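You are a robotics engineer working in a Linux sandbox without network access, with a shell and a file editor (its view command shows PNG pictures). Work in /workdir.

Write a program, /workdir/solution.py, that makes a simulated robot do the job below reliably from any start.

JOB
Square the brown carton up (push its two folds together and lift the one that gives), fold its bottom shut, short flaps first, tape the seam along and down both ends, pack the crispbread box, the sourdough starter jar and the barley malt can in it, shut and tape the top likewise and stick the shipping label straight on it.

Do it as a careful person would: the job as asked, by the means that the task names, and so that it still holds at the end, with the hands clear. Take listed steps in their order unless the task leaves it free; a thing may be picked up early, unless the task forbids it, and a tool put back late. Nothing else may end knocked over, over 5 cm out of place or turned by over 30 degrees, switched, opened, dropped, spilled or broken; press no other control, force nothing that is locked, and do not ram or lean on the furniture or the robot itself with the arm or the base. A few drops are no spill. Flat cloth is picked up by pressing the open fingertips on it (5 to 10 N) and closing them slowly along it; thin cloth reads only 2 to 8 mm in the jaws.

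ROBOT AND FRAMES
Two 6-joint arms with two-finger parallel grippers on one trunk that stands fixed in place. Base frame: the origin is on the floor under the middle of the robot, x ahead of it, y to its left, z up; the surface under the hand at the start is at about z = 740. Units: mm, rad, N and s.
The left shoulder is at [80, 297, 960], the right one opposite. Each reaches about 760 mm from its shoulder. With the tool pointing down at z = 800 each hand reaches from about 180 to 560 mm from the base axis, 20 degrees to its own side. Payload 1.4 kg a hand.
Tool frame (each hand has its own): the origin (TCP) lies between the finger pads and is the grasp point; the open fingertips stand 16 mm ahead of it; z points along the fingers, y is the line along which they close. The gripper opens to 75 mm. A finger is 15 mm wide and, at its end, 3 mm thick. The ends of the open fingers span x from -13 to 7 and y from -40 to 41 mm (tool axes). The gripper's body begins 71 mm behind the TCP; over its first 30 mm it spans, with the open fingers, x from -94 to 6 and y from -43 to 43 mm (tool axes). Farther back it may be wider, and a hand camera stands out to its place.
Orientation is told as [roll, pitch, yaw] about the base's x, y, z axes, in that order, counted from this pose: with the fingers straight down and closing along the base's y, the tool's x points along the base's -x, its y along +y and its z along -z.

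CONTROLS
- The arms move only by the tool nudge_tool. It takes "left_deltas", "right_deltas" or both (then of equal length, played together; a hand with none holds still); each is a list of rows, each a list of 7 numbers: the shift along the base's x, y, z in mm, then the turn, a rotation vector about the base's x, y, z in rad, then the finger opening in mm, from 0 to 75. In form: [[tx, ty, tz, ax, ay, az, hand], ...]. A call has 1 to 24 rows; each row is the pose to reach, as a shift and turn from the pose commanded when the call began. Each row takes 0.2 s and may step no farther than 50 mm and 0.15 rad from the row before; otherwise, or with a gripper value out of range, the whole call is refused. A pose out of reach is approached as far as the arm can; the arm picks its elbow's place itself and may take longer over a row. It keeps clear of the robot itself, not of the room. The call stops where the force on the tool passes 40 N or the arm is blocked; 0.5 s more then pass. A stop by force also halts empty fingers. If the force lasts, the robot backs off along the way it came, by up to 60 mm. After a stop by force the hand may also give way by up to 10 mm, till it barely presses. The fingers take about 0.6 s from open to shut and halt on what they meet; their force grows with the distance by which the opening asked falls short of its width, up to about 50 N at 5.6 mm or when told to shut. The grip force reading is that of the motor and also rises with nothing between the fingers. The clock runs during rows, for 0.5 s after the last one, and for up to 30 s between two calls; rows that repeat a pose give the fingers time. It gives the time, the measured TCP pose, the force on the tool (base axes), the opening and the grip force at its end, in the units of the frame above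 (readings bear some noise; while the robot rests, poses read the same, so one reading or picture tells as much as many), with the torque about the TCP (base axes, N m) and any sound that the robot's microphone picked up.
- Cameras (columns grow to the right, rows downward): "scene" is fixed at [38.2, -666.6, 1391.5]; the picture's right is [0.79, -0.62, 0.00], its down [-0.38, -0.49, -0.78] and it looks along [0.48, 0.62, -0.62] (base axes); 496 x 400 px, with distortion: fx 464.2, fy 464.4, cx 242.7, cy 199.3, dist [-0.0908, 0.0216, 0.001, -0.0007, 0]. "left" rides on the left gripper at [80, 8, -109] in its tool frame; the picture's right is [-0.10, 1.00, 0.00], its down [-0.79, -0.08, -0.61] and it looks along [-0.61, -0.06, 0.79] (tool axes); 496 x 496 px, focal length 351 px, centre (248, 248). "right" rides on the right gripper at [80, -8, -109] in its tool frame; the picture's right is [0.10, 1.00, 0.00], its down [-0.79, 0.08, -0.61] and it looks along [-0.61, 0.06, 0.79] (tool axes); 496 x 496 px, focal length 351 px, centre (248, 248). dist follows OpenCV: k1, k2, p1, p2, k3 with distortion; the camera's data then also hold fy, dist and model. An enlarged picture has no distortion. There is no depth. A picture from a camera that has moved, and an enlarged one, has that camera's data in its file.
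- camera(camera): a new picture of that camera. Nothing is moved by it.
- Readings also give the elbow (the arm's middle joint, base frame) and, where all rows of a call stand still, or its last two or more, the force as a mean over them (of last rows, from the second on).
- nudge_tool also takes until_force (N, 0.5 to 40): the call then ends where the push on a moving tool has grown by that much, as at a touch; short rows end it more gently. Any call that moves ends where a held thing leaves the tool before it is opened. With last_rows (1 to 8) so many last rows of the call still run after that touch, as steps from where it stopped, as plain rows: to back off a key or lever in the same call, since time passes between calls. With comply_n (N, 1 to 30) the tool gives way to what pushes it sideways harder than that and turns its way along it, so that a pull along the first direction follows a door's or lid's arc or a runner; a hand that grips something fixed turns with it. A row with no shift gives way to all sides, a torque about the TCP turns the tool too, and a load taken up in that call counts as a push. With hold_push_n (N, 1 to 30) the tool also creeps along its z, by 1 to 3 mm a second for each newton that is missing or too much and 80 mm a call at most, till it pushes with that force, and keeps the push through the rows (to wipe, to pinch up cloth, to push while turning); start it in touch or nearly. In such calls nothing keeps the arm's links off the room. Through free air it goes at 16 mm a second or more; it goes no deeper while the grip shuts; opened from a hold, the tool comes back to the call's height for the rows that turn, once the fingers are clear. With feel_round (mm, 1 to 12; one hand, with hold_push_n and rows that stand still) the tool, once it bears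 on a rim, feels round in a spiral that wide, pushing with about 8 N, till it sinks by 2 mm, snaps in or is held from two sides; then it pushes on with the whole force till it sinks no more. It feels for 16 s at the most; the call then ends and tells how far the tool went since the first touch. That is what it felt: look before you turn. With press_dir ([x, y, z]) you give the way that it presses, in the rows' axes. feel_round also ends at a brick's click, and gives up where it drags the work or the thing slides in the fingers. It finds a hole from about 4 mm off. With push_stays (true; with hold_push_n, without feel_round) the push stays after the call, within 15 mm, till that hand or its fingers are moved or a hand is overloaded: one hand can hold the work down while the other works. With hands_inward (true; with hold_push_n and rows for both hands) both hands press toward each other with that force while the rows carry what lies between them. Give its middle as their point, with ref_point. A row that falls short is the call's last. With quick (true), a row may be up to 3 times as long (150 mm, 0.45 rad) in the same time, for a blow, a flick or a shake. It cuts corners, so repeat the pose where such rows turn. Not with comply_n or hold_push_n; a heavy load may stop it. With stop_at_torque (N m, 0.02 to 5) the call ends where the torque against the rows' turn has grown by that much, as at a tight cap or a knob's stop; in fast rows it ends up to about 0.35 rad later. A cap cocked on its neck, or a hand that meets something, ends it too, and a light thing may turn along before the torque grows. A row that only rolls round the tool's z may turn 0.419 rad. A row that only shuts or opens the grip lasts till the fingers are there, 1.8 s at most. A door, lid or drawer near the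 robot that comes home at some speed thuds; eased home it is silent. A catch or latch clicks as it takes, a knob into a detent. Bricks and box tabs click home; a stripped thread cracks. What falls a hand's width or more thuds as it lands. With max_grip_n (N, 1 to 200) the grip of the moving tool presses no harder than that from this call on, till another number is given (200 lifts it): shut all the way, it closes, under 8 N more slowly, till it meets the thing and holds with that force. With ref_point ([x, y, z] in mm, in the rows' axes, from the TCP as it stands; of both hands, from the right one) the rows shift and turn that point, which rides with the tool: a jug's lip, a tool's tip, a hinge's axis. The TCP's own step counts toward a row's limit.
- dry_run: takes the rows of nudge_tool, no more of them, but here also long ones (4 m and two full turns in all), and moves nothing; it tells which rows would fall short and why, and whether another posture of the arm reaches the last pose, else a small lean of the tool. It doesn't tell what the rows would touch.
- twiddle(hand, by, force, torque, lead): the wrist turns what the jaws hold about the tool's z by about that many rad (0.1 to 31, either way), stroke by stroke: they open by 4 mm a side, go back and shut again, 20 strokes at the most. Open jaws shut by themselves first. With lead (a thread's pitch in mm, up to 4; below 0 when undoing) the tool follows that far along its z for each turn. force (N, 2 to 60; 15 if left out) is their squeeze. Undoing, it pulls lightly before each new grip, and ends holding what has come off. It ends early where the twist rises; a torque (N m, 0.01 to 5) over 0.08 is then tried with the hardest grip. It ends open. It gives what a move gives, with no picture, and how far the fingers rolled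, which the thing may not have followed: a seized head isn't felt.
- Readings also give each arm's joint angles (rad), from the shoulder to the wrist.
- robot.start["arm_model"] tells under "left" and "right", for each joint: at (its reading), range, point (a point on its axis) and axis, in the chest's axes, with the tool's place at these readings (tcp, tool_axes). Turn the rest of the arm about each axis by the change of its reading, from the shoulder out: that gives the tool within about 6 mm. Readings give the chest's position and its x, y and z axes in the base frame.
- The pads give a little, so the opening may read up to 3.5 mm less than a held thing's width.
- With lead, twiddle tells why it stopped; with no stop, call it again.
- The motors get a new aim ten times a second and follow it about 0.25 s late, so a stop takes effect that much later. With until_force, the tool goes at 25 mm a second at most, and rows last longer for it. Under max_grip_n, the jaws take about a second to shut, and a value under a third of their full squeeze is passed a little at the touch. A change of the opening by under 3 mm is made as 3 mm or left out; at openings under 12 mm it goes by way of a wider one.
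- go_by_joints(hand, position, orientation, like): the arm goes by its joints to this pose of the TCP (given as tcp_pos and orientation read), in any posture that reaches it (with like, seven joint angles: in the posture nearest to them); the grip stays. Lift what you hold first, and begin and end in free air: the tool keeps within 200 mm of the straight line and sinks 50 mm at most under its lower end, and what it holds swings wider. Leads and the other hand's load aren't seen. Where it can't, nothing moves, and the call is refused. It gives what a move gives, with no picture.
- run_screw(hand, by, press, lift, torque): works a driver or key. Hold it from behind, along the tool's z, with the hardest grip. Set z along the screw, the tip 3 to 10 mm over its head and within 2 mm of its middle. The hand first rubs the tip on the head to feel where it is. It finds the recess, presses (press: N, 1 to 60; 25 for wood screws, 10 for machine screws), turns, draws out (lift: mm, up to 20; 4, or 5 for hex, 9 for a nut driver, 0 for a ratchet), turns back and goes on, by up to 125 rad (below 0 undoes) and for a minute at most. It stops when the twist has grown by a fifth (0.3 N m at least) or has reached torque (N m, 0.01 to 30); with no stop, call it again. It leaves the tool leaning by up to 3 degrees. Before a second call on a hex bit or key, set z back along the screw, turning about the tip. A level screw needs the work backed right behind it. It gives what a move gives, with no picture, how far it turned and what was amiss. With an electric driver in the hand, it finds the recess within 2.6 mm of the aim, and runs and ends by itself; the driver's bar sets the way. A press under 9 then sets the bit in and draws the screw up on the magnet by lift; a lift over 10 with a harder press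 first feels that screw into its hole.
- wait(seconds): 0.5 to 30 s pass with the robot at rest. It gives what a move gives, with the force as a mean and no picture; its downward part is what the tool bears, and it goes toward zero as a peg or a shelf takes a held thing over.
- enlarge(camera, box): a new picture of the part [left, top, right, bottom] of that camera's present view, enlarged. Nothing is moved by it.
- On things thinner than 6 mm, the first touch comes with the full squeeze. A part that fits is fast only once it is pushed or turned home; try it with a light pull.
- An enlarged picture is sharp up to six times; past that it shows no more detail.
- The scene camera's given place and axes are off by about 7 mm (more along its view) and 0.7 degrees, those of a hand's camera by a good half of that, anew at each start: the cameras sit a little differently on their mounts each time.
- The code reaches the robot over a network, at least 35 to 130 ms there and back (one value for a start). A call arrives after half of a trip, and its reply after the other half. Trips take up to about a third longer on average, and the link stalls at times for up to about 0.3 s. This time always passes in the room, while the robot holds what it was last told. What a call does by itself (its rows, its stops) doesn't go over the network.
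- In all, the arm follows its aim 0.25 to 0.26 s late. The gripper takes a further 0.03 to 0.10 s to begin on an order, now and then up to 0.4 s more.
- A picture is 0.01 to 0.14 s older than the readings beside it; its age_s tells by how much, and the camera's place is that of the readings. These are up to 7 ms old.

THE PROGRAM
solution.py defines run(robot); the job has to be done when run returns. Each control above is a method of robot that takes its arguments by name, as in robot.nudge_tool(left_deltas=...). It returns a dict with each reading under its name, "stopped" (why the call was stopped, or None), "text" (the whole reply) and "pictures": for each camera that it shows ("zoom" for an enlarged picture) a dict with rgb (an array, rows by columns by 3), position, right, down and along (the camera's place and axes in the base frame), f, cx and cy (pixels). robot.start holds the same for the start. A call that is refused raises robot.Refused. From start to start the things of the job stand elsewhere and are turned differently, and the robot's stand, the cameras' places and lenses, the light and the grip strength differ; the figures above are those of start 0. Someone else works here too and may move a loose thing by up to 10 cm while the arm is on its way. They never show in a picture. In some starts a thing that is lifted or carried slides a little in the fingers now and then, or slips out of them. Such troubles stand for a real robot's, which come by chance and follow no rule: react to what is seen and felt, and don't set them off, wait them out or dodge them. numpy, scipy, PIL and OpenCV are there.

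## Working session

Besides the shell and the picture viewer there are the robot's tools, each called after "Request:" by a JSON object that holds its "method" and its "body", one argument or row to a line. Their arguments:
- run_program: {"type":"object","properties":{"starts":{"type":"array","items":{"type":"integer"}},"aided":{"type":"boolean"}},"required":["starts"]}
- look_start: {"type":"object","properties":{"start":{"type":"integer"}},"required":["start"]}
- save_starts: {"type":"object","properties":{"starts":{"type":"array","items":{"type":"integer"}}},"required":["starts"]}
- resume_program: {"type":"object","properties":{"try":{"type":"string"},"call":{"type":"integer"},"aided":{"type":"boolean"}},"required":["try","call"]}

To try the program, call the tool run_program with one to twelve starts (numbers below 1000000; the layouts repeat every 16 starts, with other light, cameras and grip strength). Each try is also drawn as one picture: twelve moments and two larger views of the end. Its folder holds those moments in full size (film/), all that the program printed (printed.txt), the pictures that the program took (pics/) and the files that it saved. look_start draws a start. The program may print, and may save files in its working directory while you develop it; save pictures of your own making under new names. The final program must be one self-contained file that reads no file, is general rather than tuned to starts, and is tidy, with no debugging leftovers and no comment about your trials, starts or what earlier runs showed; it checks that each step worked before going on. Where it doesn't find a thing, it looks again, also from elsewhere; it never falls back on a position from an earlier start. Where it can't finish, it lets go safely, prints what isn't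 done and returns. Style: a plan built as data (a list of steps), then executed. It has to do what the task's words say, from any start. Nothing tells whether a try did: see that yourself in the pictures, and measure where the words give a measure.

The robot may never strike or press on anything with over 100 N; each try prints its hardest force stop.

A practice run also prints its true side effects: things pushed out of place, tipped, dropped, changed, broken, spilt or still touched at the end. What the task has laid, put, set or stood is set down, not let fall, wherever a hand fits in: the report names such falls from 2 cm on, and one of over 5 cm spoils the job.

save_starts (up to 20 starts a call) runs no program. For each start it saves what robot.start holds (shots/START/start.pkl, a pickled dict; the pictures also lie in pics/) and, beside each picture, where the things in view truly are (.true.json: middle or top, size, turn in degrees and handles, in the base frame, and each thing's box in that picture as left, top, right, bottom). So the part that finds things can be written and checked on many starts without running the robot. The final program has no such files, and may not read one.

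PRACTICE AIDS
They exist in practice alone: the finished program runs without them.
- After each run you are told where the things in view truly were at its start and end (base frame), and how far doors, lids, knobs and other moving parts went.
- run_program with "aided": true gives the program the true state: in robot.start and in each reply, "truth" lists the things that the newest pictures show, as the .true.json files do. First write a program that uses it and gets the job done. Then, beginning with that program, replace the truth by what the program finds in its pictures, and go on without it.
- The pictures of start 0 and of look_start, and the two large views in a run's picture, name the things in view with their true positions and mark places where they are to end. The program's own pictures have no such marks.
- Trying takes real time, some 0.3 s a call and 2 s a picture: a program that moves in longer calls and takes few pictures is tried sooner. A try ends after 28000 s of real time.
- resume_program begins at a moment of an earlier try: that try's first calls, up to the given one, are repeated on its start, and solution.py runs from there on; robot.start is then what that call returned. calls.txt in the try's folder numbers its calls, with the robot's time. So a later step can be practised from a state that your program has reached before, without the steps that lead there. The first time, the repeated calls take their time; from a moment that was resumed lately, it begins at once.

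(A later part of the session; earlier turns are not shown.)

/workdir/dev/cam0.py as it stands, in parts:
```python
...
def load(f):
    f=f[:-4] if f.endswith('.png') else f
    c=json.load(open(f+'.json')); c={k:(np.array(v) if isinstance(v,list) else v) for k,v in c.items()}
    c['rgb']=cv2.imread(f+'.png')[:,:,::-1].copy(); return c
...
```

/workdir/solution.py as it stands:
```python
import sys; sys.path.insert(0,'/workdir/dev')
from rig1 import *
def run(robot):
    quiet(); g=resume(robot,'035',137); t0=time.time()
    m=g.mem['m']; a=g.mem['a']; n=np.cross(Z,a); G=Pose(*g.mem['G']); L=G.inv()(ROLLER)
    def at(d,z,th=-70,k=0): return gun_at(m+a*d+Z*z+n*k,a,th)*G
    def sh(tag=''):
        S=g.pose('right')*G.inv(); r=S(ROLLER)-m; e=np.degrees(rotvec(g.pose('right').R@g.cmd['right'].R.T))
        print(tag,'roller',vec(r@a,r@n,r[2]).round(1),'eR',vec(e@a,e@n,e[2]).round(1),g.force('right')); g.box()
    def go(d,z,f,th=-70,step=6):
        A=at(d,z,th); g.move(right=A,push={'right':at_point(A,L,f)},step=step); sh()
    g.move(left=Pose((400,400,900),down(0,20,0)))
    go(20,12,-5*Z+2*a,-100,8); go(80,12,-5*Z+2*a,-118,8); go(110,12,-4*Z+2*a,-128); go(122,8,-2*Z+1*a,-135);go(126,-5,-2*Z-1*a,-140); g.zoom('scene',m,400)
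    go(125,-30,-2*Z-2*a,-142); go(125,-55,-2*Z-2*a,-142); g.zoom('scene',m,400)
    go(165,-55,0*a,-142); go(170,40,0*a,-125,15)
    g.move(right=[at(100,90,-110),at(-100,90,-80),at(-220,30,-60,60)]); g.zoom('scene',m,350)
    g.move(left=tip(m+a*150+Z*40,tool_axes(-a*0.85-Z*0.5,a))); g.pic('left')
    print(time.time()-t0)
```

```bash
cd /workdir; for r in 022 025 027 029 031; do echo "=== $r"; cat runs/${r}_start4/solution.py; done
```

```text
=== 022
import sys; sys.path.insert(0,'/workdir/dev')
from rig1 import *
def run(robot):
    quiet(); g=Rig(robot,4); t0=time.time()
    RL=down(0,20,-25); RR=down(0,8,30); G=40; be=math.radians(60)
    LO=vec(-3,-G/2,16); UP=vec(-3,G/2,16)
    def lo(p): return Pose(vec(*p)-RR@LO,RR)
    def hook(th,yB=-29):
        t=math.radians(th); b=(G*math.cos(be)-3.5*(1+math.cos(t)))/math.sin(t)
        a=min(G/math.sin(be)-3,G*math.sin(be)+b*math.cos(t)-3.5*math.sin(t))
        return Pose(vec(450,yB-146.5*math.cos(t)+a,743.5+146.5*math.sin(t)+3.5)-RR@UP,RR)
    g.move(left=jpath('left',g.cmd['left'],tip((430,205,900),RL)),right=jpath('right',g.cmd['right'],lo((450,-200,900))),gap={'left':0,'right':G})
    g.move(left=tip((440,190,770),RL),right=lo((450,-200,770)),step=25)
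    g.move(left=tip((440,190,742),RL),right=lo((450,-200,747)),step=8); g.show()
    g.move(right=lo((450,-173,749)),step=4); g.show()
    g.move(push={'left':vec(0,-30,0),'right':vec(0,30,0.6)},hold=8); g.show(); g.box()
    g.move(right=lo((450,-173,770)),step=2); g.show(); g.box()
    if g.truth['left wall']['now']<5: return
    for th,f,d in ((20,14,0),(30,8,1),(45,5,2),(60,4,3),(75,3,4),(88,3,5),(105,2,5),(115,2,4)):
        if th==105: g.move(left=tip((440,215,770),RL),push={'left':vec(0,0,0)},step=10); g.move(left=tip((420,260,900),RL)); g.box()
        g.move(right=hook(th),push={'left':vec(0,-f*(th<100),0),'right':vec(0,f,-d)},step=5); g.show(th); g.box()
        if th in (45,115): g.zoom('scene',(445,0,800),600)
    g.move(right=[hook(100),hook(90),hook(85).shifted(vec(0,-10,25))],push={'left':vec(0,0,0),'right':vec(0,0,0)},step=6); g.show(); g.box()
    g.zoom('scene',(445,0,800),600)
    print(time.time()-t0)
=== 025
import sys; sys.path.insert(0,'/workdir/dev')
from rig1 import *
def run(robot):
    quiet(); g=resume(robot,'024',23); t0=time.time()
    RL=down(0,20,-25); RR=down(0,8,30); G=40; be=math.radians(60); UP=vec(-3,G/2,16)
    g.move(left=tip((440,215,790),RL),right=g.cmd['right'].shifted(vec(0,-130,0))); g.move(left=tip((440,205,750),RL),step=10); g.move(left=tip((440,110,750),RL),step=8); fr(g)
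    yA=g.truth['brown carton']['centre'][1]+110 if 'brown carton' in g.seen else 108; yB=yA-220; print(yA)
    def hook(th,dz=0,dy=0):
        t=math.radians(th); b=(G*math.cos(be)-3.5*(1+math.cos(t)))/math.sin(min(t,2))
        a=max(20,min(G/math.sin(be)-3,G*math.sin(be)+b*math.cos(t)-3.5*math.sin(t)))
        return Pose(vec(446,yB-150*math.cos(t)+a+dy,743.5+150*math.sin(t)+3.5+dz)-RR@UP,RR)
    g.move(right=hook(68,40,-20)); g.move(right=[hook(68,4),hook(80),hook(90)],step=6,push={'right':vec(0,2,-3)}); fr(g)
    g.move(left=tip((420,260,900),RL))
    for top in (140,155,168):
        g.move(right=[hook(t) for t in range(100,top,10)]+[hook(top)],step=7,push={'right':vec(0,1,-4)}); g.show(top,['right']); fr(g)
        g.move(right=[hook(t,5) for t in range(top,95,-10)]+[hook(95,20)],step=9,push={'right':vec(0,0,0)}); g.box()
        g.move(right=[hook(85,30),hook(75,45)],step=7); fr(g,'free')
        if 'brown carton' in g.seen: yB=g.truth['brown carton']['centre'][1]-110
        a=g.truth['left wall']['now']
        if top<168: g.move(right=[hook(a,30,-10),hook(a,2),hook(max(a,90))],step=7,push={'right':vec(0,1,-3)})
    g.zoom('scene',(445,0,800),600)
    print(time.time()-t0)
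=== 027
import sys; sys.path.insert(0,'/workdir/dev')
from rig1 import *
def run(robot):
    quiet(); g=resume(robot,'025',43); t0=time.time()
    a=vec(0.09,1,0); a=unit(a); c=vec(437.8,83.4,818.3)-35*np.cross(a,Z)
    def both(p,pitch,out,a=a,side=35): 
        yaw=math.degrees(math.atan2(-a[0],a[1])); return {h:tip(p+a*SIDE[h]*(113.5+out),down(yaw,pitch,-SIDE[h]*side)) for h in HANDS}
    def path(L): return {h:[x[h] for x in L] for h in HANDS}
    g.move(**both(c+Z*130,40,25),gap={'right':0})
    g.move(**both(c+Z*3,40,20),step=20)
    g.move(**both(c,40,0),push={'left':-5*a,'right':5*a},step=4,hold=2)
    g.move(**path([both(vec(x,y,z),p,0,Y) for x,y,z,p in ((400,70,850,30),(380,40,890,15),(360,10,920,0),(345,0,930,-10))]),step=12,push={'left':-5*Y,'right':5*Y}); fr(g)
    e=vec(362,0,740)
    def arc(d): t=math.radians(d); return e-160*vec(math.cos(t),0,-math.sin(t))+78.5*vec(math.sin(t),0,math.cos(t))
    for d in (60,70,80,90):
        g.move(**both(arc(d),-10,0,Y),step=6,push={'left':-5*Y-1.5*Z,'right':5*Y-1.5*Z}); g.show(); fr(g)
    g.move(**both(arc(90),-10,25,Y),push={'left':vec(0,0,0),'right':vec(0,0,0)},step=5); F=fr(g); g.zoom('scene',(445,0,830),600)
    F=F or Pose((440,0,865))
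    if robot.start.get('truth') is None: m=vec(440,0,865)
    else: m=F.p
    def fold(phi,r=45,side=35,pitch=15,out=4):
        t=math.radians(phi); p=vec(m[0]-20,m[1],912.5+r*math.cos(t)+out*math.sin(t)); return both(p,pitch,-3.5-r*math.sin(t)+out*math.cos(t),Y,side)
    g.move(**fold(0,out=25)); g.show()
    for phi,s in ((15,35),(30,35),(60,35),(90,30)):
        g.move(**fold(phi,side=s),step=8); g.show(); fr(g)
    g.zoom('scene',(445,0,900),500)
    g.move(**path([fold(60),fold(30),fold(0)]),step=10); fr(g)
    g.move(**path([fold(30),fold(60),fold(90,side=30),fold(110,side=22),fold(130,side=15)]),step=10); g.show(); fr(g)
    g.move(**path([fold(110,side=22),fold(90,side=30),fold(60),fold(30),fold(0)]),step=10); fr(g)
    g.zoom('scene',(445,0,900),500)
    print(time.time()-t0)
=== 029
import sys; sys.path.insert(0,'/workdir/dev')
from rig1 import *
def run(robot):
    quiet(); g=resume(robot,'027',62); t0=time.time()
    m=vec(420.3,-5.5,912.5); R=down(0,10,0)
    def at(d,z): return {h:tip(m+vec(-25,SIDE[h]*(110+(5.5-d)/2),z),R) for h in HANDS}
    def gap(d): return {h:d+5.5 for h in HANDS}
    g.move(**at(50,60),gap=gap(50),max_grip_n=20)
    g.move(**at(50,0),step=8,push={h:-6*Z for h in HANDS}); g.show(); fr(g)
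    g.move(**at(50,-32),step=8,push={h:-7*Z for h in HANDS}); g.show(); fr(g)
    for d,z in ((38,-42),(25,-48),(12,-50),(0,-50)):
        g.move(**at(d,z),gap=gap(d),step=4,hold=2,push={h:-4*Z for h in HANDS}); g.show(); fr(g); print(g.last['left_gripper_force'])
    g.zoom('scene',(420,0,900),400)
    g.move(**at(50,-32),gap=gap(50),step=6,push={h:0*Z for h in HANDS}); fr(g)
    g.move(**at(50,40),step=8); fr(g)
    g.call('wait',seconds=10); g.save(); g.zoom('scene',(420,0,900),400); fr(g)
    print(time.time()-t0)
=== 031
import sys; sys.path.insert(0,'/workdir/dev')
from rig1 import *
def run(robot):
    quiet(); g=resume(robot,'030',84); t0=time.time()
    def path(L): return {h:[x[h] for x in L] for h in HANDS}
    F=frame(g); m=F.p if F else vec(420,-5,866); a=-F.R[:,0] if F else heading(60); n=np.cross(Z,a)
    R={'left':down(0,18,-30),'right':down(0,10,30)}
    def fold(phi,r=60,out=6):
        t=math.radians(phi); return {h:tip(vec(m[0],m[1],916+r*math.cos(t)+out*math.sin(t))+SIDE[h]*n*(75-r*math.sin(t)+out*math.cos(t)),R[h]) for h in HANDS}
    def push(phi,f):
        t=math.radians(phi); return {h:-f*(SIDE[h]*n*math.cos(t)+Z*math.sin(t)) for h in HANDS}
    g.move(**fold(0,r=66,out=15),step=8)
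    for phi,f,r in ((3,4,66),(15,6,64),(30,7,62),(45,8,60),(60,9,54),(75,11,48),(90,13,45)):
        g.move(**fold(phi,r),push=push(phi,f),step=6); g.show(); fr(g)
    g.zoom('scene',(420,0,900),400)
    g.move(**path([fold(70,48),fold(50,54),fold(30),fold(15,out=10)]),push=push(0,0),step=8); fr(g)
    g.zoom('scene',(420,0,900),400)
    print(time.time()-t0)
```

View /workdir/start0/pics/000_scene.png

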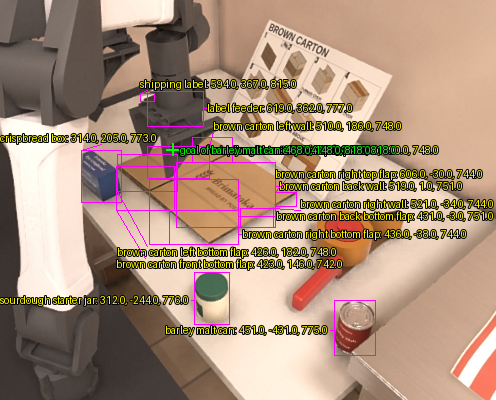

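```bash
cd /workdir; for r in 034 035 036; do echo "=== $r"; cat runs/${r}_start4/solution.py; done; cat dev/mock dev/l; cat dev/mont.py
```

```text
=== 034
import sys; sys.path.insert(0,'/workdir/dev')
from rig1 import *
def run(robot):
    quiet(); g=resume(robot,'031',94); t0=time.time()
    def both(p,pitch,out,a,side=35,k=.3): 
        yaw=math.degrees(math.atan2(-a[0],a[1]))*k; return {h:tip(p+a*SIDE[h]*(113.5+out),down(yaw,pitch,-SIDE[h]*side)) for h in HANDS}
    c=vec(413.5,-2.5,885); a=heading(57); n=np.cross(Z,a)
    A=both(c,20,25,a); g.move(**{h:[g.cmd[h].shifted(SIDE[h]*n*25),tip(c+SIDE[h]*(a*150+n*100)+Z*50,A[h].R),A[h]] for h in HANDS})
    g.move(**both(c,20,0,a),push={'left':-5*a,'right':5*a},step=5,hold=1)
    for d,z,x,y in ((57,12,413,-2),(80,12,420,-10),(105,12,422,-20),(130,12,425,-30),(130,-3,425,-30)):
        a=heading(d); g.move(**both(vec(x,y,885+z),20,0,a),push={'left':-5*a,'right':5*a},step=8)
    g.move(**both(vec(x,y,885),20,25,a),push={'left':0*Y,'right':0*Y},step=6); F=fr(g)
    gun=Pose((589,-336,769),turn(Z,math.radians(10)))
    G=grasp(24,-62,w=-2); P=gun*G
    g.move(right=[g.cmd['right'].shifted(-Y*60),P.shifted(Z*120-P.R[:,2]*30),P.shifted(-P.R[:,2]*50)],gap={'right':60})
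    g.move(right=P,step=15); g.grip('right',0,hold=5); g.carry['right']=(4.4,G.inv()(vec(20,0,0)))
    gun2=Pose((460,-358,769),turn(Z,math.radians(85)))
    g.move(right=[P.shifted(Z*40),(gun2*G).shifted(Z*40)],step=20); g.move(right=(gun2*G).shifted(-Z*2),step=8); g.show('',['right'])
    g.carry['right']=(0,np.zeros(3)); g.move(right=gun2*G); g.grip('right',60); g.move(right=(gun2*G).shifted(Z*70),step=20); tr(g,'tape')
    G=grasp(15,-62,B=True,w=-2); P=gun2*G
    g.move(right=jpath('right',g.cmd['right'],P.shifted(Z*70))); tr(g,'tape')
    g.move(right=P,step=12); g.show('',['right']); g.grip('right',0,hold=5); g.carry['right']=(4.4,G.inv()(vec(20,0,0))); g.zoom('scene',P.p,400)
    g.move(right=P.shifted(Z*100),step=20); tr(g,'tape'); print('gun by hand',(g.pose('right')*G.inv()).p); F=fr(g)
    print(time.time()-t0)
=== 035
import sys; sys.path.insert(0,'/workdir/dev')
from rig1 import *
def run(robot):
    quiet(); g=resume(robot,'034',116); t0=time.time()
    m=vec(420,-25.4,919.5); a=heading(126); n=np.cross(Z,a)
    G=Pose((455,-339,849.5),turn(Z,math.radians(84))).inv()*g.pose('right'); print(G.p,G.R); g.carry['right']=(4.4,G.inv()(vec(20,0,0))); L=G.inv()(ROLLER)
    RL=tool_axes(-a*0.5-Z*0.866,a)
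    def at(d,z,th=-70,k=0): return gun_at(m+a*d+Z*z+n*k,a,th)*G
    g.move(left=[g.cmd['left'].shifted(a*20+Z*90),tip(m+a*45+Z*75,RL)],gap={'left':66})
    g.move(left=tip(m+a*45+Z*42,RL),step=10); g.show('',['left'])
    for z,f,gap in ((25,8,62),(8,14,54),(0,18,50)):
        g.move(left=tip(m+a*45+Z*z,RL),step=6,push={'left':-f*Z},gap={'left':gap}); g.show('',['left']); g.box()
    dist=np.zeros(6)
    def sh(tag=''):
        S=g.pose('right')*G.inv(); r=S(ROLLER)-m; e=np.degrees(rotvec(g.pose('right').R@g.cmd['right'].R.T))
        print(tag,'roller',vec(r@a,r@n,r[2]).round(1),'eR',vec(e@a,e@n,e[2]).round(1),'dist',vec(dist[:3]@a,dist[:3]@n,*dist[2:3],dist[3:]@a,dist[3:]@n,dist[5])); g.box()
    def go(d,z,f,th=-70,step=6,gain=0.6):
        A=at(d,z,th); w=at_point(A,L,f+dist[:3]); w[3:]+=dist[3:]; g.move(right=A,push={'right':w},step=step)
        s=spring(g,'right',L)
        if np.any(f): s[:3]-=unit(f)*(unit(f)@s[:3])
        dist[:]+=gain*s; sh()
    A0,A1=g.cmd['right']*Pose(L),at(-185,-30)*Pose(L); g.move(right=[A0.toward(A1,k/12)*Pose(-L) for k in range(1,13)]); sh(); tr(g,'tape')
    go(-145,-55,0*a,step=10); go(-125.5,-55,3*a); go(-125.5,-30,3*a); go(-125.5,0,3*a); dist[:]=0; go(-123,12,1*a,gain=0); go(-108,12,-1*Z,gain=0); g.zoom('scene',m,400)
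    go(-90,12,-5*Z,-75); go(-50,12,-5*Z,-85); g.zoom('scene',m,400); g.pic('right')
    g.move(left=tip(m+a*45+Z*25,RL),push={'left':0*Z},step=8); g.box()
    g.move(left=Pose((420,330,960),down(0,20,0)))
    g.mem.update(m=m,a=a,G=(G.p,G.R),dist=dist); g.zoom('scene',m,400)
    print(time.time()-t0)
=== 036
import sys; sys.path.insert(0,'/workdir/dev')
from rig1 import *
def run(robot):
    quiet(); g=resume(robot,'035',137); t0=time.time()
    m=g.mem['m']; a=g.mem['a']; n=np.cross(Z,a); G=Pose(*g.mem['G']); L=G.inv()(ROLLER)
    def at(d,z,th=-70,k=0): return gun_at(m+a*d+Z*z+n*k,a,th)*G
    def sh(tag=''):
        S=g.pose('right')*G.inv(); r=S(ROLLER)-m; e=np.degrees(rotvec(g.pose('right').R@g.cmd['right'].R.T))
        print(tag,'roller',vec(r@a,r@n,r[2]).round(1),'eR',vec(e@a,e@n,e[2]).round(1),g.force('right')); g.box()
    def go(d,z,f,th=-70,step=6):
        A=at(d,z,th); g.move(right=A,push={'right':at_point(A,L,f)},step=step); sh()
    g.move(left=Pose((400,400,900),down(0,20,0)))
    go(20,12,-5*Z+2*a,-100,8); go(80,12,-5*Z+2*a,-118,8); go(110,12,-4*Z+2*a,-128); go(122,8,-2*Z+1*a,-135);go(126,-5,-2*Z-1*a,-140); g.zoom('scene',m,400)
    go(125,-30,-2*Z-2*a,-142); go(125,-55,-2*Z-2*a,-142); g.zoom('scene',m,400)
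    go(165,-55,0*a,-142); go(170,40,0*a,-125,15)
    g.move(right=[at(100,90,-110),at(-100,90,-80),at(-220,30,-60,60)]); g.zoom('scene',m,350)
    g.move(left=tip(m+a*150+Z*40,tool_axes(-a*0.85-Z*0.5,a))); g.pic('left')
    print(time.time()-t0)
#!/usr/bin/env python3
"""dry-run solution.py against an ideal robot: catches exceptions and out-of-reach"""
import sys, os, runpy, pickle, glob, re
sys.path.insert(0,'/workdir/dev')
from kin import *
src=open('/workdir/solution.py').read()
m=re.search(r"resume\(robot, ?'(\w+)', ?(\d+)\)",src); k=re.search(r"Rig\(robot, ?(\d+)",src)
start=pickle.load(open(f"/workdir/shots/{k[1] if k else 4}/start.pkl",'rb'))
if m:
    log=pickle.load(open(glob.glob(f'/workdir/runs/{m[1]}*/state.pkl')[0],'rb')); start.update([s for s in log if s['n']==int(m[2])][-1]['last'])
class Robot:
    class Refused(Exception): pass
    def __init__(s):
        s.start=start; s.r=dict(start); s.r.pop("truth",None); s.t=0
        if not m: sys.path.insert(0,"/workdir/dev"); import json; s.r["truth"]=[t for f in glob.glob(f"/workdir/shots/{k[1] if k else 4}/pics/*.true.json") for t in json.load(open(f))["things"]]
        s.c={h:Pose(start[h+'_tcp_pos'],Rotation.from_euler('xyz',start[h+'_orientation']).as_matrix()@DOWN) for h in SIDE}
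    def out(s,**k):
        for h in SIDE:
            s.r[h+'_tcp_pos']=list(s.c[h].p); s.r[h+'_orientation']=list(Rotation.from_matrix(s.c[h].R@DOWN).as_euler('xyz')); s.r[h+'_joint angles']=list(np.insert(joints_for(h,s.c[h])[0],2,0))
        return {**s.r,'stopped':None,'text':'','pictures':{**start['pictures'],'zoom':start['pictures']['scene']}}
    def nudge_tool(s,**k):
        for h in SIDE:
            rows=k.get(h+'_deltas')
            if rows: assert len(rows)<=24; r=rows[-1]; s.c[h]=Pose(s.c[h].p+r[:3],from_rotvec(r[3:6])@s.c[h].R); s.r[h+'_finger_gap']=r[6]; n=len(rows)
        s.t+=0.2*n+0.6; return s.out()
    def go_by_joints(s,hand,position,orientation,like=None):
        s.c[hand]=Pose(position,Rotation.from_euler('xyz',orientation).as_matrix()@DOWN); s.t+=3; return s.out()
    def __getattr__(s,n): return lambda **k:s.out()
os.makedirs('/workdir/tmp/mock',exist_ok=True); os.chdir('/workdir/tmp/mock'); so=sys.stdout; r=Robot()
runpy.run_path('/workdir/solution.py')['run'](r); sys.stdout=so
print('mock ok, sim s',round(r.t)); print(''.join(l for l in open('log.txt') if '!!' in l or '-v' in sys.argv),end='')
#!/bin/bash
d=$(ls -dt /workdir/runs/*|head -1); echo $d; cat $d/log.txt; tail -5 $d/printed.txt
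#!/usr/bin/env python3
"""mont.py RUN [glob-substring ...] -> tmp/a.png montage of a run's pictures"""
import sys, glob, os, re
from PIL import Image, ImageDraw
a=sys.argv[1:]
cols=4; scale=1.0; out='tmp/a.png'
opts=[x for x in a if '=' in x]; a=[x for x in a if '=' not in x]
o=dict(x.split('=') for x in opts)
cols=int(o.get('c',4)); scale=float(o.get('s',1)); out=o.get('o',out)
import pathlib; pathlib.Path("/workdir/"+out).unlink(missing_ok=True)
run=sorted(glob.glob('/workdir/runs/*'),key=os.path.getmtime)[-1] if a[0]=='last' else sorted(glob.glob(f'/workdir/runs/{a[0]}*'))[0]
fs=sorted(glob.glob(run+'/'+o.get('d','pics')+'/*.'+o.get('e','png')))
if len(a)>1:
    sel=[]
    for k in a[1:]:
        m=re.fullmatch(r'(\d+)-(\d+)',k)
        sel+=[f for f in fs if (int(m[1])<=int(os.path.basename(f)[:3])<=int(m[2]) if m else k in os.path.basename(f))]
    fs=sel
elif 'd' not in o: fs=[f for f in fs if not os.path.basename(f).startswith('000')]
ims=[Image.open(f).convert('RGB') for f in fs]
w=int(max(i.width for i in ims)*scale); h=int(max(i.height for i in ims)*scale)
cols=min(cols,len(ims))
W=Image.new('RGB',(w*cols,h*((len(ims)+cols-1)//cols)))
for i,(f,im) in enumerate(zip(fs,ims)):
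    im=im.resize((int(im.width*scale),int(im.height*scale)),Image.LANCZOS)
    ImageDraw.Draw(im).text((3,3),os.path.basename(f)[:-4],fill=(255,255,0))
    W.paste(im,(w*(i%cols),h*(i//cols)))
W.save('/workdir/'+out); print(run,len(ims),W.size)
```

```bash
cd /workdir; cat dev/cam0.py dev/cal3.py; ls shots/0 shots/0/pics; python3 -c "
import json
for t in json.load(open('shots/4/pics/000_scene.true.json')): print(t)
" 2>&1 | cut -c1-330
```

```text
import json, numpy as np, cv2
def load(f):
    f=f[:-4] if f.endswith('.png') else f
    c=json.load(open(f+'.json')); c={k:(np.array(v) if isinstance(v,list) else v) for k,v in c.items()}
    c['rgb']=cv2.imread(f+'.png')[:,:,::-1].copy(); return c
def proj(c,P):
    d=np.asarray(P,float)-c['position']; x=d@c['right']/(d@c['along']); y=d@c['down']/(d@c['along'])
    if 'dist' in c:
        k1,k2,p1,p2,k3=c['dist']; r=x*x+y*y; s=1+k1*r+k2*r*r+k3*r**3
        x,y=x*s+2*p1*x*y+p2*(r+2*x*x), y*s+p1*(r+2*y*y)+2*p2*x*y
    return np.stack([c['cx']+c['f']*x,c['cy']+c.get('fy',c['f'])*y],-1)
def back(c,uv,z):
    d=c['along']+c['right']*(uv[0]-c['cx'])/c['f']+c['down']*(uv[1]-c['cy'])/c['f']
    return c['position']+d*(z-c['position'][2])/d[2]
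def rect(c,o,ex,ey,xr,yr,res):
    xs=np.arange(xr[0],xr[1],res); ys=np.arange(yr[1],yr[0],-res)
    P=np.asarray(o)+xs[None,:,None]*np.asarray(ex)+ys[:,None,None]*np.asarray(ey)
    uv=proj(c,P).astype(np.float32)-0.5
    return cv2.remap(c['rgb'],uv[...,0],uv[...,1],cv2.INTER_CUBIC)
import sys; sys.path.insert(0,'/workdir/dev')
from rig1 import *
from scipy.optimize import least_squares
D=pickle.load(open('tmp/cal.pkl','rb'))
for run in D:
  cal={}
  for h in HANDS:
    S=[d for d in D[run] if d['h']==h and d['e']<0.4 and d['k']>90]
    T=[weight_torque(h,d['q'])*FLEX for d in S]
    def res(x):
        r=[]
        for d,t in zip(S,T):
            C=arm_frames(h,d['q']+x[:6]/1000+t)[-1]*arm_frames(h,d['q'])[-1].inv()*Pose(*d['C0'])*Pose(x[6:9],from_rotvec(x[9:12]/1000)); Ct=Pose(*d['C'])
            r+=[*(C.p-Ct.p),*(rotvec(C.R@Ct.R.T)*300)]
        return np.r_[r,x[:6]/50,x[6:9]/3,x[9:12]/5]
    r=least_squares(res,np.zeros(12),loss='soft_l1'); cal[h]=r.x; print(run,h,r.x,r.fun.std())
  pickle.dump(cal,open(f"dev/cal_{run.split('start')[1]}.pkl",'wb'))
shots/0:
pics
start.pkl

shots/0/pics:
000_left.json
000_left.png
000_left.true.json
000_right.json
000_right.png
000_right.true.json
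000_scene.json
000_scene.png
000_scene.true.json
time_s
things
```

```bash
cd /workdir; python3 -c "
import json
for t in json.load(open('shots/0/pics/000_scene.true.json'))['things']: print(t)
" 2>&1 | cut -c1-300; cat runs/036_start4/log.txt | cut -c1-200 | head -60; cat runs/036_start4/printed.txt | tail -20; ls runs/036_start4
```

```text
{'name': 'brown carton', 'centre': [512.0, 151.0, 742.0], 'size': [220.0, 101.0, 4.0], 'yaw': -87.0, 'tilt': 0, 'foot_top_z': [740.0, 743.0]}
{'name': 'crispbread box', 'centre': [314.0, 205.0, 773.0], 'size': [110.0, 48.0, 66.0], 'yaw': -85.0, 'tilt': 0, 'foot_top_z': [740.0, 806.0], 'box': [81, 150, 121, 202]}
{'name': 'brown carton inside', 'top': [468.0, 148.0, 818.0], 'size': [208.0, 138.0], 'yaw': -87.0}
{'name': 'sourdough starter jar', 'centre': [312.0, -244.0, 776.0], 'size': [54.0, 54.0, 72.0], 'yaw': -141.0, 'tilt': 0, 'foot_top_z': [740.0, 812.0], 'box': [194, 272, 229, 324]}
{'name': 'barley malt can', 'centre': [451.0, -431.0, 775.0], 'size': [52.0, 52.0, 70.0], 'yaw': -88.0, 'tilt': 0, 'foot_top_z': [740.0, 810.0], 'box': [334, 300, 375, 355]}
{'name': 'shipping label', 'centre': [594.0, 367.0, 815.0], 'size': [76.0, 114.0, 0.0], 'yaw': -102.0, 'tilt': 0, 'foot_top_z': [814.0, 816.0], 'box': [140, 93, 154, 101]}
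{'name': 'brown carton left bottom flap', 'centre': [426.0, 182.0, 748.0], 'handles': [[397.0, 156.0, 749.0]], 'moves': 'turns', 'axis': [0.05, -1.0, 0.03], 'pivot': [464.0, 183.0, 748.0], 'now': 0.0, 'shut_open': [90.0, 0.0], 'box': [117, 154, 177, 191]}
{'name': 'brown carton front bottom flap', 'centre': [423.0, 146.0, 742.0], 'handles': [[392.0, 180.0, 742.0]], 'moves': 'turns', 'axis': [-0.05, 1.0, 0.0], 'pivot': [462.0, 148.0, 742.0], 'now': 0.0, 'shut_open': [90.0, 0.0], 'box': [116, 166, 174, 210]}
{'name': 'brown carton right bottom flap', 'centre': [436.0, -38.0, 744.0], 'handles': [[405.0, -16.0, 744.0]], 'moves': 'turns', 'axis': [-0.05, 1.0, -0.03], 'pivot': [474.0, -36.0, 744.0], 'now': -0.0, 'shut_open': [90.0, 0.0], 'box': [169, 210, 238, 244]}
{'name': 'brown carton back bottom flap', 'centre': [431.0, -3.0, 751.0], 'handles': [[403.0, -40.0, 751.0]], 'moves': 'turns', 'axis': [0.05, -1.0, 0.0], 'pivot': [469.0, -2.0, 751.0], 'now': 0.0, 'shut_open': [90.0, 0.0], 'box': [149, 179, 238, 244]}
{'name': 'brown carton left wall', 'centre': [510.0, 186.0, 748.0], 'moves': 'turns', 'axis': [-1.0, -0.05, 0.0], 'pivot': [514.0, 111.0, 749.0], 'now': 2.0, 'shut_open': [90.0, 0.0], 'box': [147, 146, 209, 178]}
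{'name': 'brown carton right wall', 'centre': [521.0, -34.0, 744.0], 'moves': 'turns', 'axis': [-1.0, -0.05, 0.0], 'pivot': [517.0, 41.0, 743.0], 'now': 2.0, 'shut_open': [90.0, 0.0], 'box': [240, 208, 273, 227]}
{'name': 'brown carton back wall', 'centre': [519.0, 1.0, 751.0], 'moves': 'turns', 'axis': [-1.0, -0.05, 0.0], 'pivot': [525.0, -109.0, 749.0], 'now': 178.0, 'shut_open': [90.0, 0.0], 'box': [176, 162, 275, 227]}
{'name': 'brown carton left top flap', 'centre': [595.0, 190.0, 748.0], 'handles': [[625.0, 191.0, 748.0]], 'moves': 'turns', 'axis': [-0.05, 1.0, -0.03], 'pivot': [557.0, 188.0, 748.0], 'now': 0.0, 'shut_open': [90.0, 0.0], 'box': [192, 137, 232, 162]}
{'name': 'label feeder', 'centre': [619.0, 362.0, 777.0], 'size': [120.0, 118.0, 75.0], 'yaw': -102.0, 'tilt': 0, 'foot_top_z': [740.0, 815.0], 'box': [147, 91, 203, 126]}
{'name': 'brown carton right top flap', 'centre': [606.0, -30.0, 744.0], 'handles': [[636.0, -29.0, 744.0]], 'moves': 'turns', 'axis': [0.05, -1.0, 0.03], 'pivot': [568.0, -32.0, 744.0], 'now': -0.0, 'shut_open': [90.0, 0.0], 'box': [275, 192, 296, 206]}
  >> heard: snap, rip, rip
 roller [43.4 -3.1 13.6] eR [-0.7 -2.9  2.4] [-1.8 -4.8 -1.8]
[139]  C[356, -68, 866] y-54 t90 | bbf=90 btf=0? bw=93 fbf=90 ftf=0? lbf=98 ltf=-0? lw=87 rbf=98 rtf=-0? rw=87
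  >> heard: rip, rip
 roller [114.9  -6.   -6.5] eR [ 0.6 -4.2  2.7] [-0.1 -2.5 -5. ]
[140]  C[355, -67, 866] y-54 t90 | bbf=90 btf=0? bw=93 fbf=90 ftf=0? lbf=98 ltf=-0 lw=87 rbf=98 rtf=-0? rw=87?
 roller [147.6  -2.6 -14.2] eR [ 1.2 -5.3  3.7] [-0.5 -7.3 -7. ]
[141]  C[355, -67, 866] y-54 t90 | bbf=90 btf=0? bw=93 fbf=90 ftf=0? lbf=98 ltf=-0 lw=87 rbf=98 rtf=-0? rw=87?
 roller [140.8  -4.5  -5.9] eR [-0.  -3.4  1.6] [ 0.2 -7.3 -7.1]
[142]  C[355, -67, 866] y-54 t90 | bbf=90 btf=0? bw=93 fbf=90 ftf=0? lbf=98 ltf=-0 lw=87 rbf=98 rtf=-0? rw=87?
 roller [121.6   2.4 -11.3] eR [ 0.8 -0.3 -0.4] [ 0.9 -3.8 -3.2]
[143]  C[355, -67, 866] y-54 t90 | bbf=90 btf=0? bw=93 fbf=90 ftf=0? lbf=98 ltf=-0 lw=87 rbf=98 rtf=-0? rw=87?
 roller [115.    4.3 -31.1] eR [ 0.9  0.5 -1.3] [-0.2  0.3 -1.8]
[145]  C[358, -72, 866] y-54 t90 | bbf=90 btf=0? bw=93 fbf=90 ftf=0? lbf=98 ltf=-0 lw=87 rbf=98 rtf=-0? rw=87?
 roller [113.4   5.4 -56.3] eR [ 0.9  0.9 -1.4] [-0.6 -0.3 -1.6]
[146]  C[359, -73, 866] y-54 t90 | bbf=90 btf=0? bw=93 fbf=90 ftf=0 lbf=98 ltf=-0 lw=87 rbf=98? rtf=-0? rw=87?
  >> right hand out of reach, approached as far as the arm can: row 7 (row 7: the arm would meet the other arm; short by 9.0 mm and 0.017 rad)
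 roller [147.    6.9 -50.3] eR [ 0.   0.4 -1.7] [  1.8 -12.   -5.2]
[148]  C[359, -73, 866] y-54 t90 | bbf=90 btf=0? bw=93 fbf=90 ftf=0 lbf=98 ltf=-0 lw=87 rbf=98? rtf=-0? rw=87?
 roller [163.2   1.9  31.3] eR [ 0.8  0.7 -0.3] [-0.2  0.2 -7.2]
[149]  C[359, -73, 866] y-54 t90 | bbf=90 btf=0? bw=93 fbf=90 ftf=0? lbf=98 ltf=-0 lw=87 rbf=98 rtf=-0? rw=87?
  >> heard: snap
78.47691798210144
calls.txt
film
film.png
log.txt
pics
printed.txt
solution.py
state.pkl
```

```bash
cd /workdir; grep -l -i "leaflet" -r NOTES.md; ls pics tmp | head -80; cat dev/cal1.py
```

```text
NOTES.md
pics:

tmp:
006_start4.png
006_start9.png
a.png
all_scene.png
b.png
cal.pkl
mock
ov.py
r1.py
s0.png
t.py
t2.py
top.py
import sys,glob,os; sys.path.insert(0,'/workdir/dev')
from rig0 import *; from cam0 import load
from scipy.optimize import least_squares
from scipy import ndimage as ni
def flat_edges():
    # carton frame: x from left fold to right fold, y up of carton, z above table. returns points, inward offset points
    P=[];N=[]
    def zl(x): return 7.2+ (x+185)/150*5.2 if x<-35 else 12.5
    def seg(a,b,n):
        a,b=np.array(a,float),np.array(b,float); L=np.linalg.norm(b-a)
        for t in np.arange(4,L-3,5):
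            p=a+(b-a)*t/L; P.append([*p,zl(p[0])]); N.append([*n,0])
    for s in (1,-1):
        seg((-182,s*122),(-38,s*122),(0,-s)); seg((-32,s*125.7),(182,s*125.7),(0,-s))
        seg((-182,s*50),(-182,s*122),(1,0)); seg((182,s*54),(182,s*125),(-1,0))
        seg((-38,s*52),(-38,s*122),(-1,0)); seg((-32,s*54),(-32,s*125),(1,0))
    return np.array(P),np.array(N)
def camof(c): 
    R=np.column_stack([c['right'],c['down'],c['along']]); u,_,vt=np.linalg.svd(R); return Pose(c['position'],u@vt)
def pr(c,C,P):
    d=C.inv()(P); return np.array([c['cx'],c['cy']])+c['f']*d[:,:2]/d[:,2:]
def fit(c,W,Nn,dbg=None):
    im=c['rgb'].astype(np.float32); F=cv2.GaussianBlur(im[...,0]-im[...,2],(0,0),0.8)
    dark=((im.max(2)<95)&(F<14)).astype(np.uint8); dark=cv2.morphologyEx(dark,cv2.MORPH_OPEN,np.ones((9,9),np.uint8)); dark=cv2.dilate(dark,np.ones((9,9),np.uint8))
    dark[340:]=1
    C0=camof(c); x=np.zeros(6)
    mk=lambda x: C0*Pose(x[:3],from_rotvec(x[3:]/300))
    slot=np.abs(W0[:,0]+35)<4
    for rng in (35,25,15,8,4,2.5,2.5):
        C=mk(x); uv=pr(c,C,W); T=np.cross(Nn,Z); t=pr(c,C,W+T)-uv; n=np.stack([-t[:,1],t[:,0]],1); n/=np.linalg.norm(n,axis=1)[:,None]
        n*=np.sign(((pr(c,C,W+Nn)-uv)*n).sum(1))[:,None]
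        s=np.arange(-rng-1,rng+1.01,0.5); S=(uv[:,None]+s[None,:,None]*n[:,None]).astype(np.float32)-0.5
        v=cv2.remap(F,S[...,0],S[...,1],cv2.INTER_LINEAR,borderMode=cv2.BORDER_REPLICATE); d=cv2.remap(dark,S[...,0],S[...,1],cv2.INTER_NEAREST,borderValue=1)
        gr=(v[:,4:]-v[:,:-4])*(1-d[:,2:-2]); k=gr.argmax(1); ok=(gr.max(1)>14)&(k>0)&(k<gr.shape[1]-1)
        if rng>8: ok&=~slot
        i=np.nonzero(ok)[0]; k=k[i]; a,b,cc=gr[i,k-1],gr[i,k],gr[i,k+1]
        off=s[k+2]+0.25*(a-cc)/(a-2*b+cc-1e-6); tgt=uv[i]+off[:,None]*n[i]
        def res(x): return np.r_[((pr(c,mk(x),W[i])-tgt)*n[i]).sum(1),x[:3]/(3 if rng>8 else 30),x[3:]/100]
        r=least_squares(res,x,loss='cauchy',f_scale=max(0.4,rng/8)); x=r.x
    e=res(x)[:-6]; cov=np.linalg.inv(r.jac.T@r.jac)*0.3**2
    if dbg is not None:
        o=c['rgb'].copy()
        for p in pr(c,mk(x),W): cv2.circle(o,(int(p[0]),int(p[1])),1,(0,255,0),-1)
        dbg.append(o)
    return mk(x),len(i),np.sqrt(np.mean(np.minimum(e**2,1))),np.sqrt(np.diag(cov)),(i,tgt,n[i])
W0,N0=flat_edges()
if __name__=='__main__':
  out={}
  for run,cx in (('006_start4',445),('006_start9',495)):
    T=Pose((cx,0,740),turn(Z,-math.pi/2)); W=T(W0); Nn=N0@T.R.T
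    log={l['n']:l for l in pickle.load(open(f'runs/{run}/state.pkl','rb'))}
    ns=[int(l.split()[0]) for l in open(f'runs/{run}/calls.txt') if 'camera' in l][1:]
    fs=[f for f in sorted(glob.glob(f'runs/{run}/pics/*.png')) if 'scene' not in f and '000' not in f]
    dbg=[]; out[run]=[]
    for f,n in zip(fs,ns):
        c=load(f); h='left' if 'left' in f else 'right'
        C,k,e,sd,m=fit(c,W,Nn,dbg); C0=camof(c); l=log[n]['last']
        q=np.delete(l[h+'_joint angles'],2)
        prev=[log[j] for j in sorted(log) if j<n-1 and np.linalg.norm(log[j]['cmd'][h][0]-log[n]['cmd'][h][0])>1][-1]
        out[run].append(dict(h=h,C=(C.p,C.R),C0=(C0.p,C0.R),q=q,qc=joints_for(h,Pose(*log[n]['cmd'][h]))[0],e=e,k=k,sd=sd,m=m,W=W,f=c['f']))
        if run=='006_start4' and h=='left': print(f[-12:],k,'%.2f'%e,'dp',C.p-C0.p,'dR(tool)',np.degrees(cam_in_tool(h).R@rotvec(C0.R.T@C.R)),'sd',sd[[0,1,2]])
    cv2.imwrite(f'tmp/{run}.png',np.vstack([np.hstack(dbg[i*4:i*4+4]) for i in range(2)])[:,:,::-1])
  pickle.dump(out,open('tmp/cal.pkl','wb'))
```

```bash
cd /workdir; cat dev/lay.py; cat tmp/top.py; cat runs/006_start4/solution.py; head -12 runs/006_start4/calls.txt; cat runs/036_start4/pics/$(ls runs/036_start4/pics | grep json | grep -v true | tail -1)
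```

```text
import json,glob,numpy as np,cv2,math
def layout(s):
    T={}
    for f in glob.glob(f'/workdir/shots/{s}/pics/*.true.json'):
        for t in json.load(open(f))['things']: T[t['name'].replace('brown carton ','')]=t
    return T
def carton(T):
    for k in ('back wall','left wall','right wall'):
        if k in T:
            a=np.array(T[k]['axis'][:2]); a=a/np.linalg.norm(a); ey=-a; ex=np.array([ey[1],-ey[0]])
            c=np.array(T[k]['centre'][:2])-ex*{'back wall':75,'left wall':-110,'right wall':110}[k]
            return c,math.degrees(math.atan2(ex[1],ex[0]))
    for k in ('inside','brown carton'):
        if k in T:
            a=math.radians(T[k]['yaw']); ex=np.array([math.cos(a),math.sin(a)]); ey=np.array([-ex[1],ex[0]])
            return np.array(T[k].get('top',T[k].get('centre'))[:2])+75*ex+45*ey*(k=='inside'),T[k]['yaw']
    return np.zeros(2),0
if __name__=='__main__':
    W=np.full((4*280,4*380,3),255,np.uint8)
    for s in range(16):
        T=layout(s); im=W[s//4*280:s//4*280+280,s%4*380:s%4*380+380]
        P=lambda p:(int(190-p[1]*0.3),int(290-p[0]*0.3))
        def rect(c,sz,yaw,col):
            a=math.radians(yaw); e=np.array([[math.cos(a),math.sin(a)],[-math.sin(a),math.cos(a)]])
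            cv2.polylines(im,[np.array([P(np.array(c[:2])+i*e[0]*sz[0]/2+j*e[1]*sz[1]/2) for i,j in((1,1),(1,-1),(-1,-1),(-1,1))])],True,col,1,cv2.LINE_AA)
        for x in range(200,901,100): cv2.line(im,P((x,600)),P((x,-600)),(225,225,225))
        for y in range(-600,601,100): cv2.line(im,P((100,y)),P((900,y)),(225,225,225) if y else (170,170,170))
        c,yaw=carton(T); rect(c,(370,251),yaw,(30,110,170)); a=math.radians(yaw); cv2.circle(im,P(c+185*np.array([math.cos(a),math.sin(a)])),3,(30,110,170),-1)
        for k,col in (('crispbread box',(200,50,0)),('label feeder',(0,0,0)),('shipping label',(130,130,130)),('red tape gun',(0,0,255))):
            if k in T: rect(T[k]['centre'],T[k]['size'],T[k]['yaw'],col)
        for k,col in (('sourdough starter jar',(0,150,0)),('barley malt can',(0,0,160))):
            if k in T: cv2.circle(im,P(T[k]['centre']),8,col,-1)
        cv2.putText(im,f'{s} c={c.round()} yaw {yaw:.0f}',(5,14),0,0.45,(0,0,0)); cv2.rectangle(im,(0,0),(379,279),(0,0,0))
        0 and print(s,[k for k in T if 'flap' not in k and 'wall' not in k and k not in ('crispbread box','label feeder','shipping label','red tape gun','sourdough starter jar','barley malt can','inside','brown carton')])
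    cv2.imwrite('/workdir/tmp/a.png',W)
import sys; sys.path.insert(0,'/workdir/dev')
from cam0 import *
res=3.2; ims=[]
for s in range(16):
    c=load(f'/workdir/shots/{s}/pics/000_scene')
    im=rect(c,(0,0,740),(0,-1,0),(1,0,0),(-640,640),(120,900),res).copy()
    for x in range(200,901,100): cv2.line(im,(0,int((900-x)/res)),(400,int((900-x)/res)),(0,90,255) if x in(400,) else (90,200,200),1) if x%200==0 else None
    for y in range(-600,601,200): cv2.line(im,(int((640-y)/res),0),(int((640-y)/res),400),(0,90,255) if y==0 else (90,200,200),1)
    cv2.putText(im,str(s),(5,18),0,0.6,(255,0,0),2); ims.append(im)
W=np.vstack([np.hstack(ims[i:i+4]) for i in range(0,16,4)]); cv2.imwrite('/workdir/tmp/a.png',W[:,:,::-1]); print(W.shape)
import sys; sys.path.insert(0,'/workdir/dev')
from rig0 import *
def run(robot):
    quiet()
    g=Rig(robot); t0=time.time(); rng=np.random.default_rng(1)
    park={'left':Pose((230,330,960),down(0,10)),'right':Pose((230,-380,960),down(0,10))}
    g.joints('left',park['left']); g.joints('right',park['right']); g.pic('scene')
    for h in HANDS:
        s=SIDE[h]
        for k in range(22):
            while True:
                P=Pose((rng.uniform(280,560),s*rng.uniform(-60,260),rng.uniform(830,1050)),down(rng.uniform(-100,100),rng.uniform(-10,60),rng.uniform(-40,40)))
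                C=P*cam_in_tool(h); d=C.inv()(vec(445,0,750)); uv=248+351*d[:2]/d[2]
                if d[2]<200 or abs(uv[0]-248)>90 or not 90<uv[1]<220: continue
                if min(joints_for(h,g.cmd[h].toward(P,t))[1] for t in np.linspace(0,1,10))<0.08: continue
                if max(s*arm_frames(h,joints_for(h,g.cmd[h].toward(P,t))[0])[i][1] for t in (0.5,1) for i in (2,3))>400: continue
                if min(s*arm_frames(h,joints_for(h,g.cmd[h].toward(P,t))[0])[i][1] for t in (0.5,1) for i in (2,3))<-120: continue
                break
            g.move(**{h:P},hold=1); g.show('',[h]); g.pic(h)
        g.joints(h,park[h])
    print(time.time()-t0)
1 1.2 s go_by_joints
2 2.8 s go_by_joints
3 2.9 s camera
4 5.5 s nudge_tool
5 5.6 s camera
6 7.6 s nudge_tool
7 7.7 s camera
8 9.7 s nudge_tool
9 9.8 s camera
10 11.4 s nudge_tool
11 11.5 s camera
12 14.3 s nudge_tool
{"position": [255.5, 219.1, 952.3], "right": [0.8369, 0.5279, 0.1443], "down": [-0.196, 0.043, 0.9796], "along": [0.5109, -0.8482, 0.1394], "f": 351.1, "cx": 248.0, "cy": 248.0, "age_s": 0.095}
```

```bash
cd /workdir; rm -f tmp/a.png; python3 dev/lay.py; cp tmp/a.png tmp/lay.png; python3 tmp/top.py
```

```text
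(976, 1600, 3)
```

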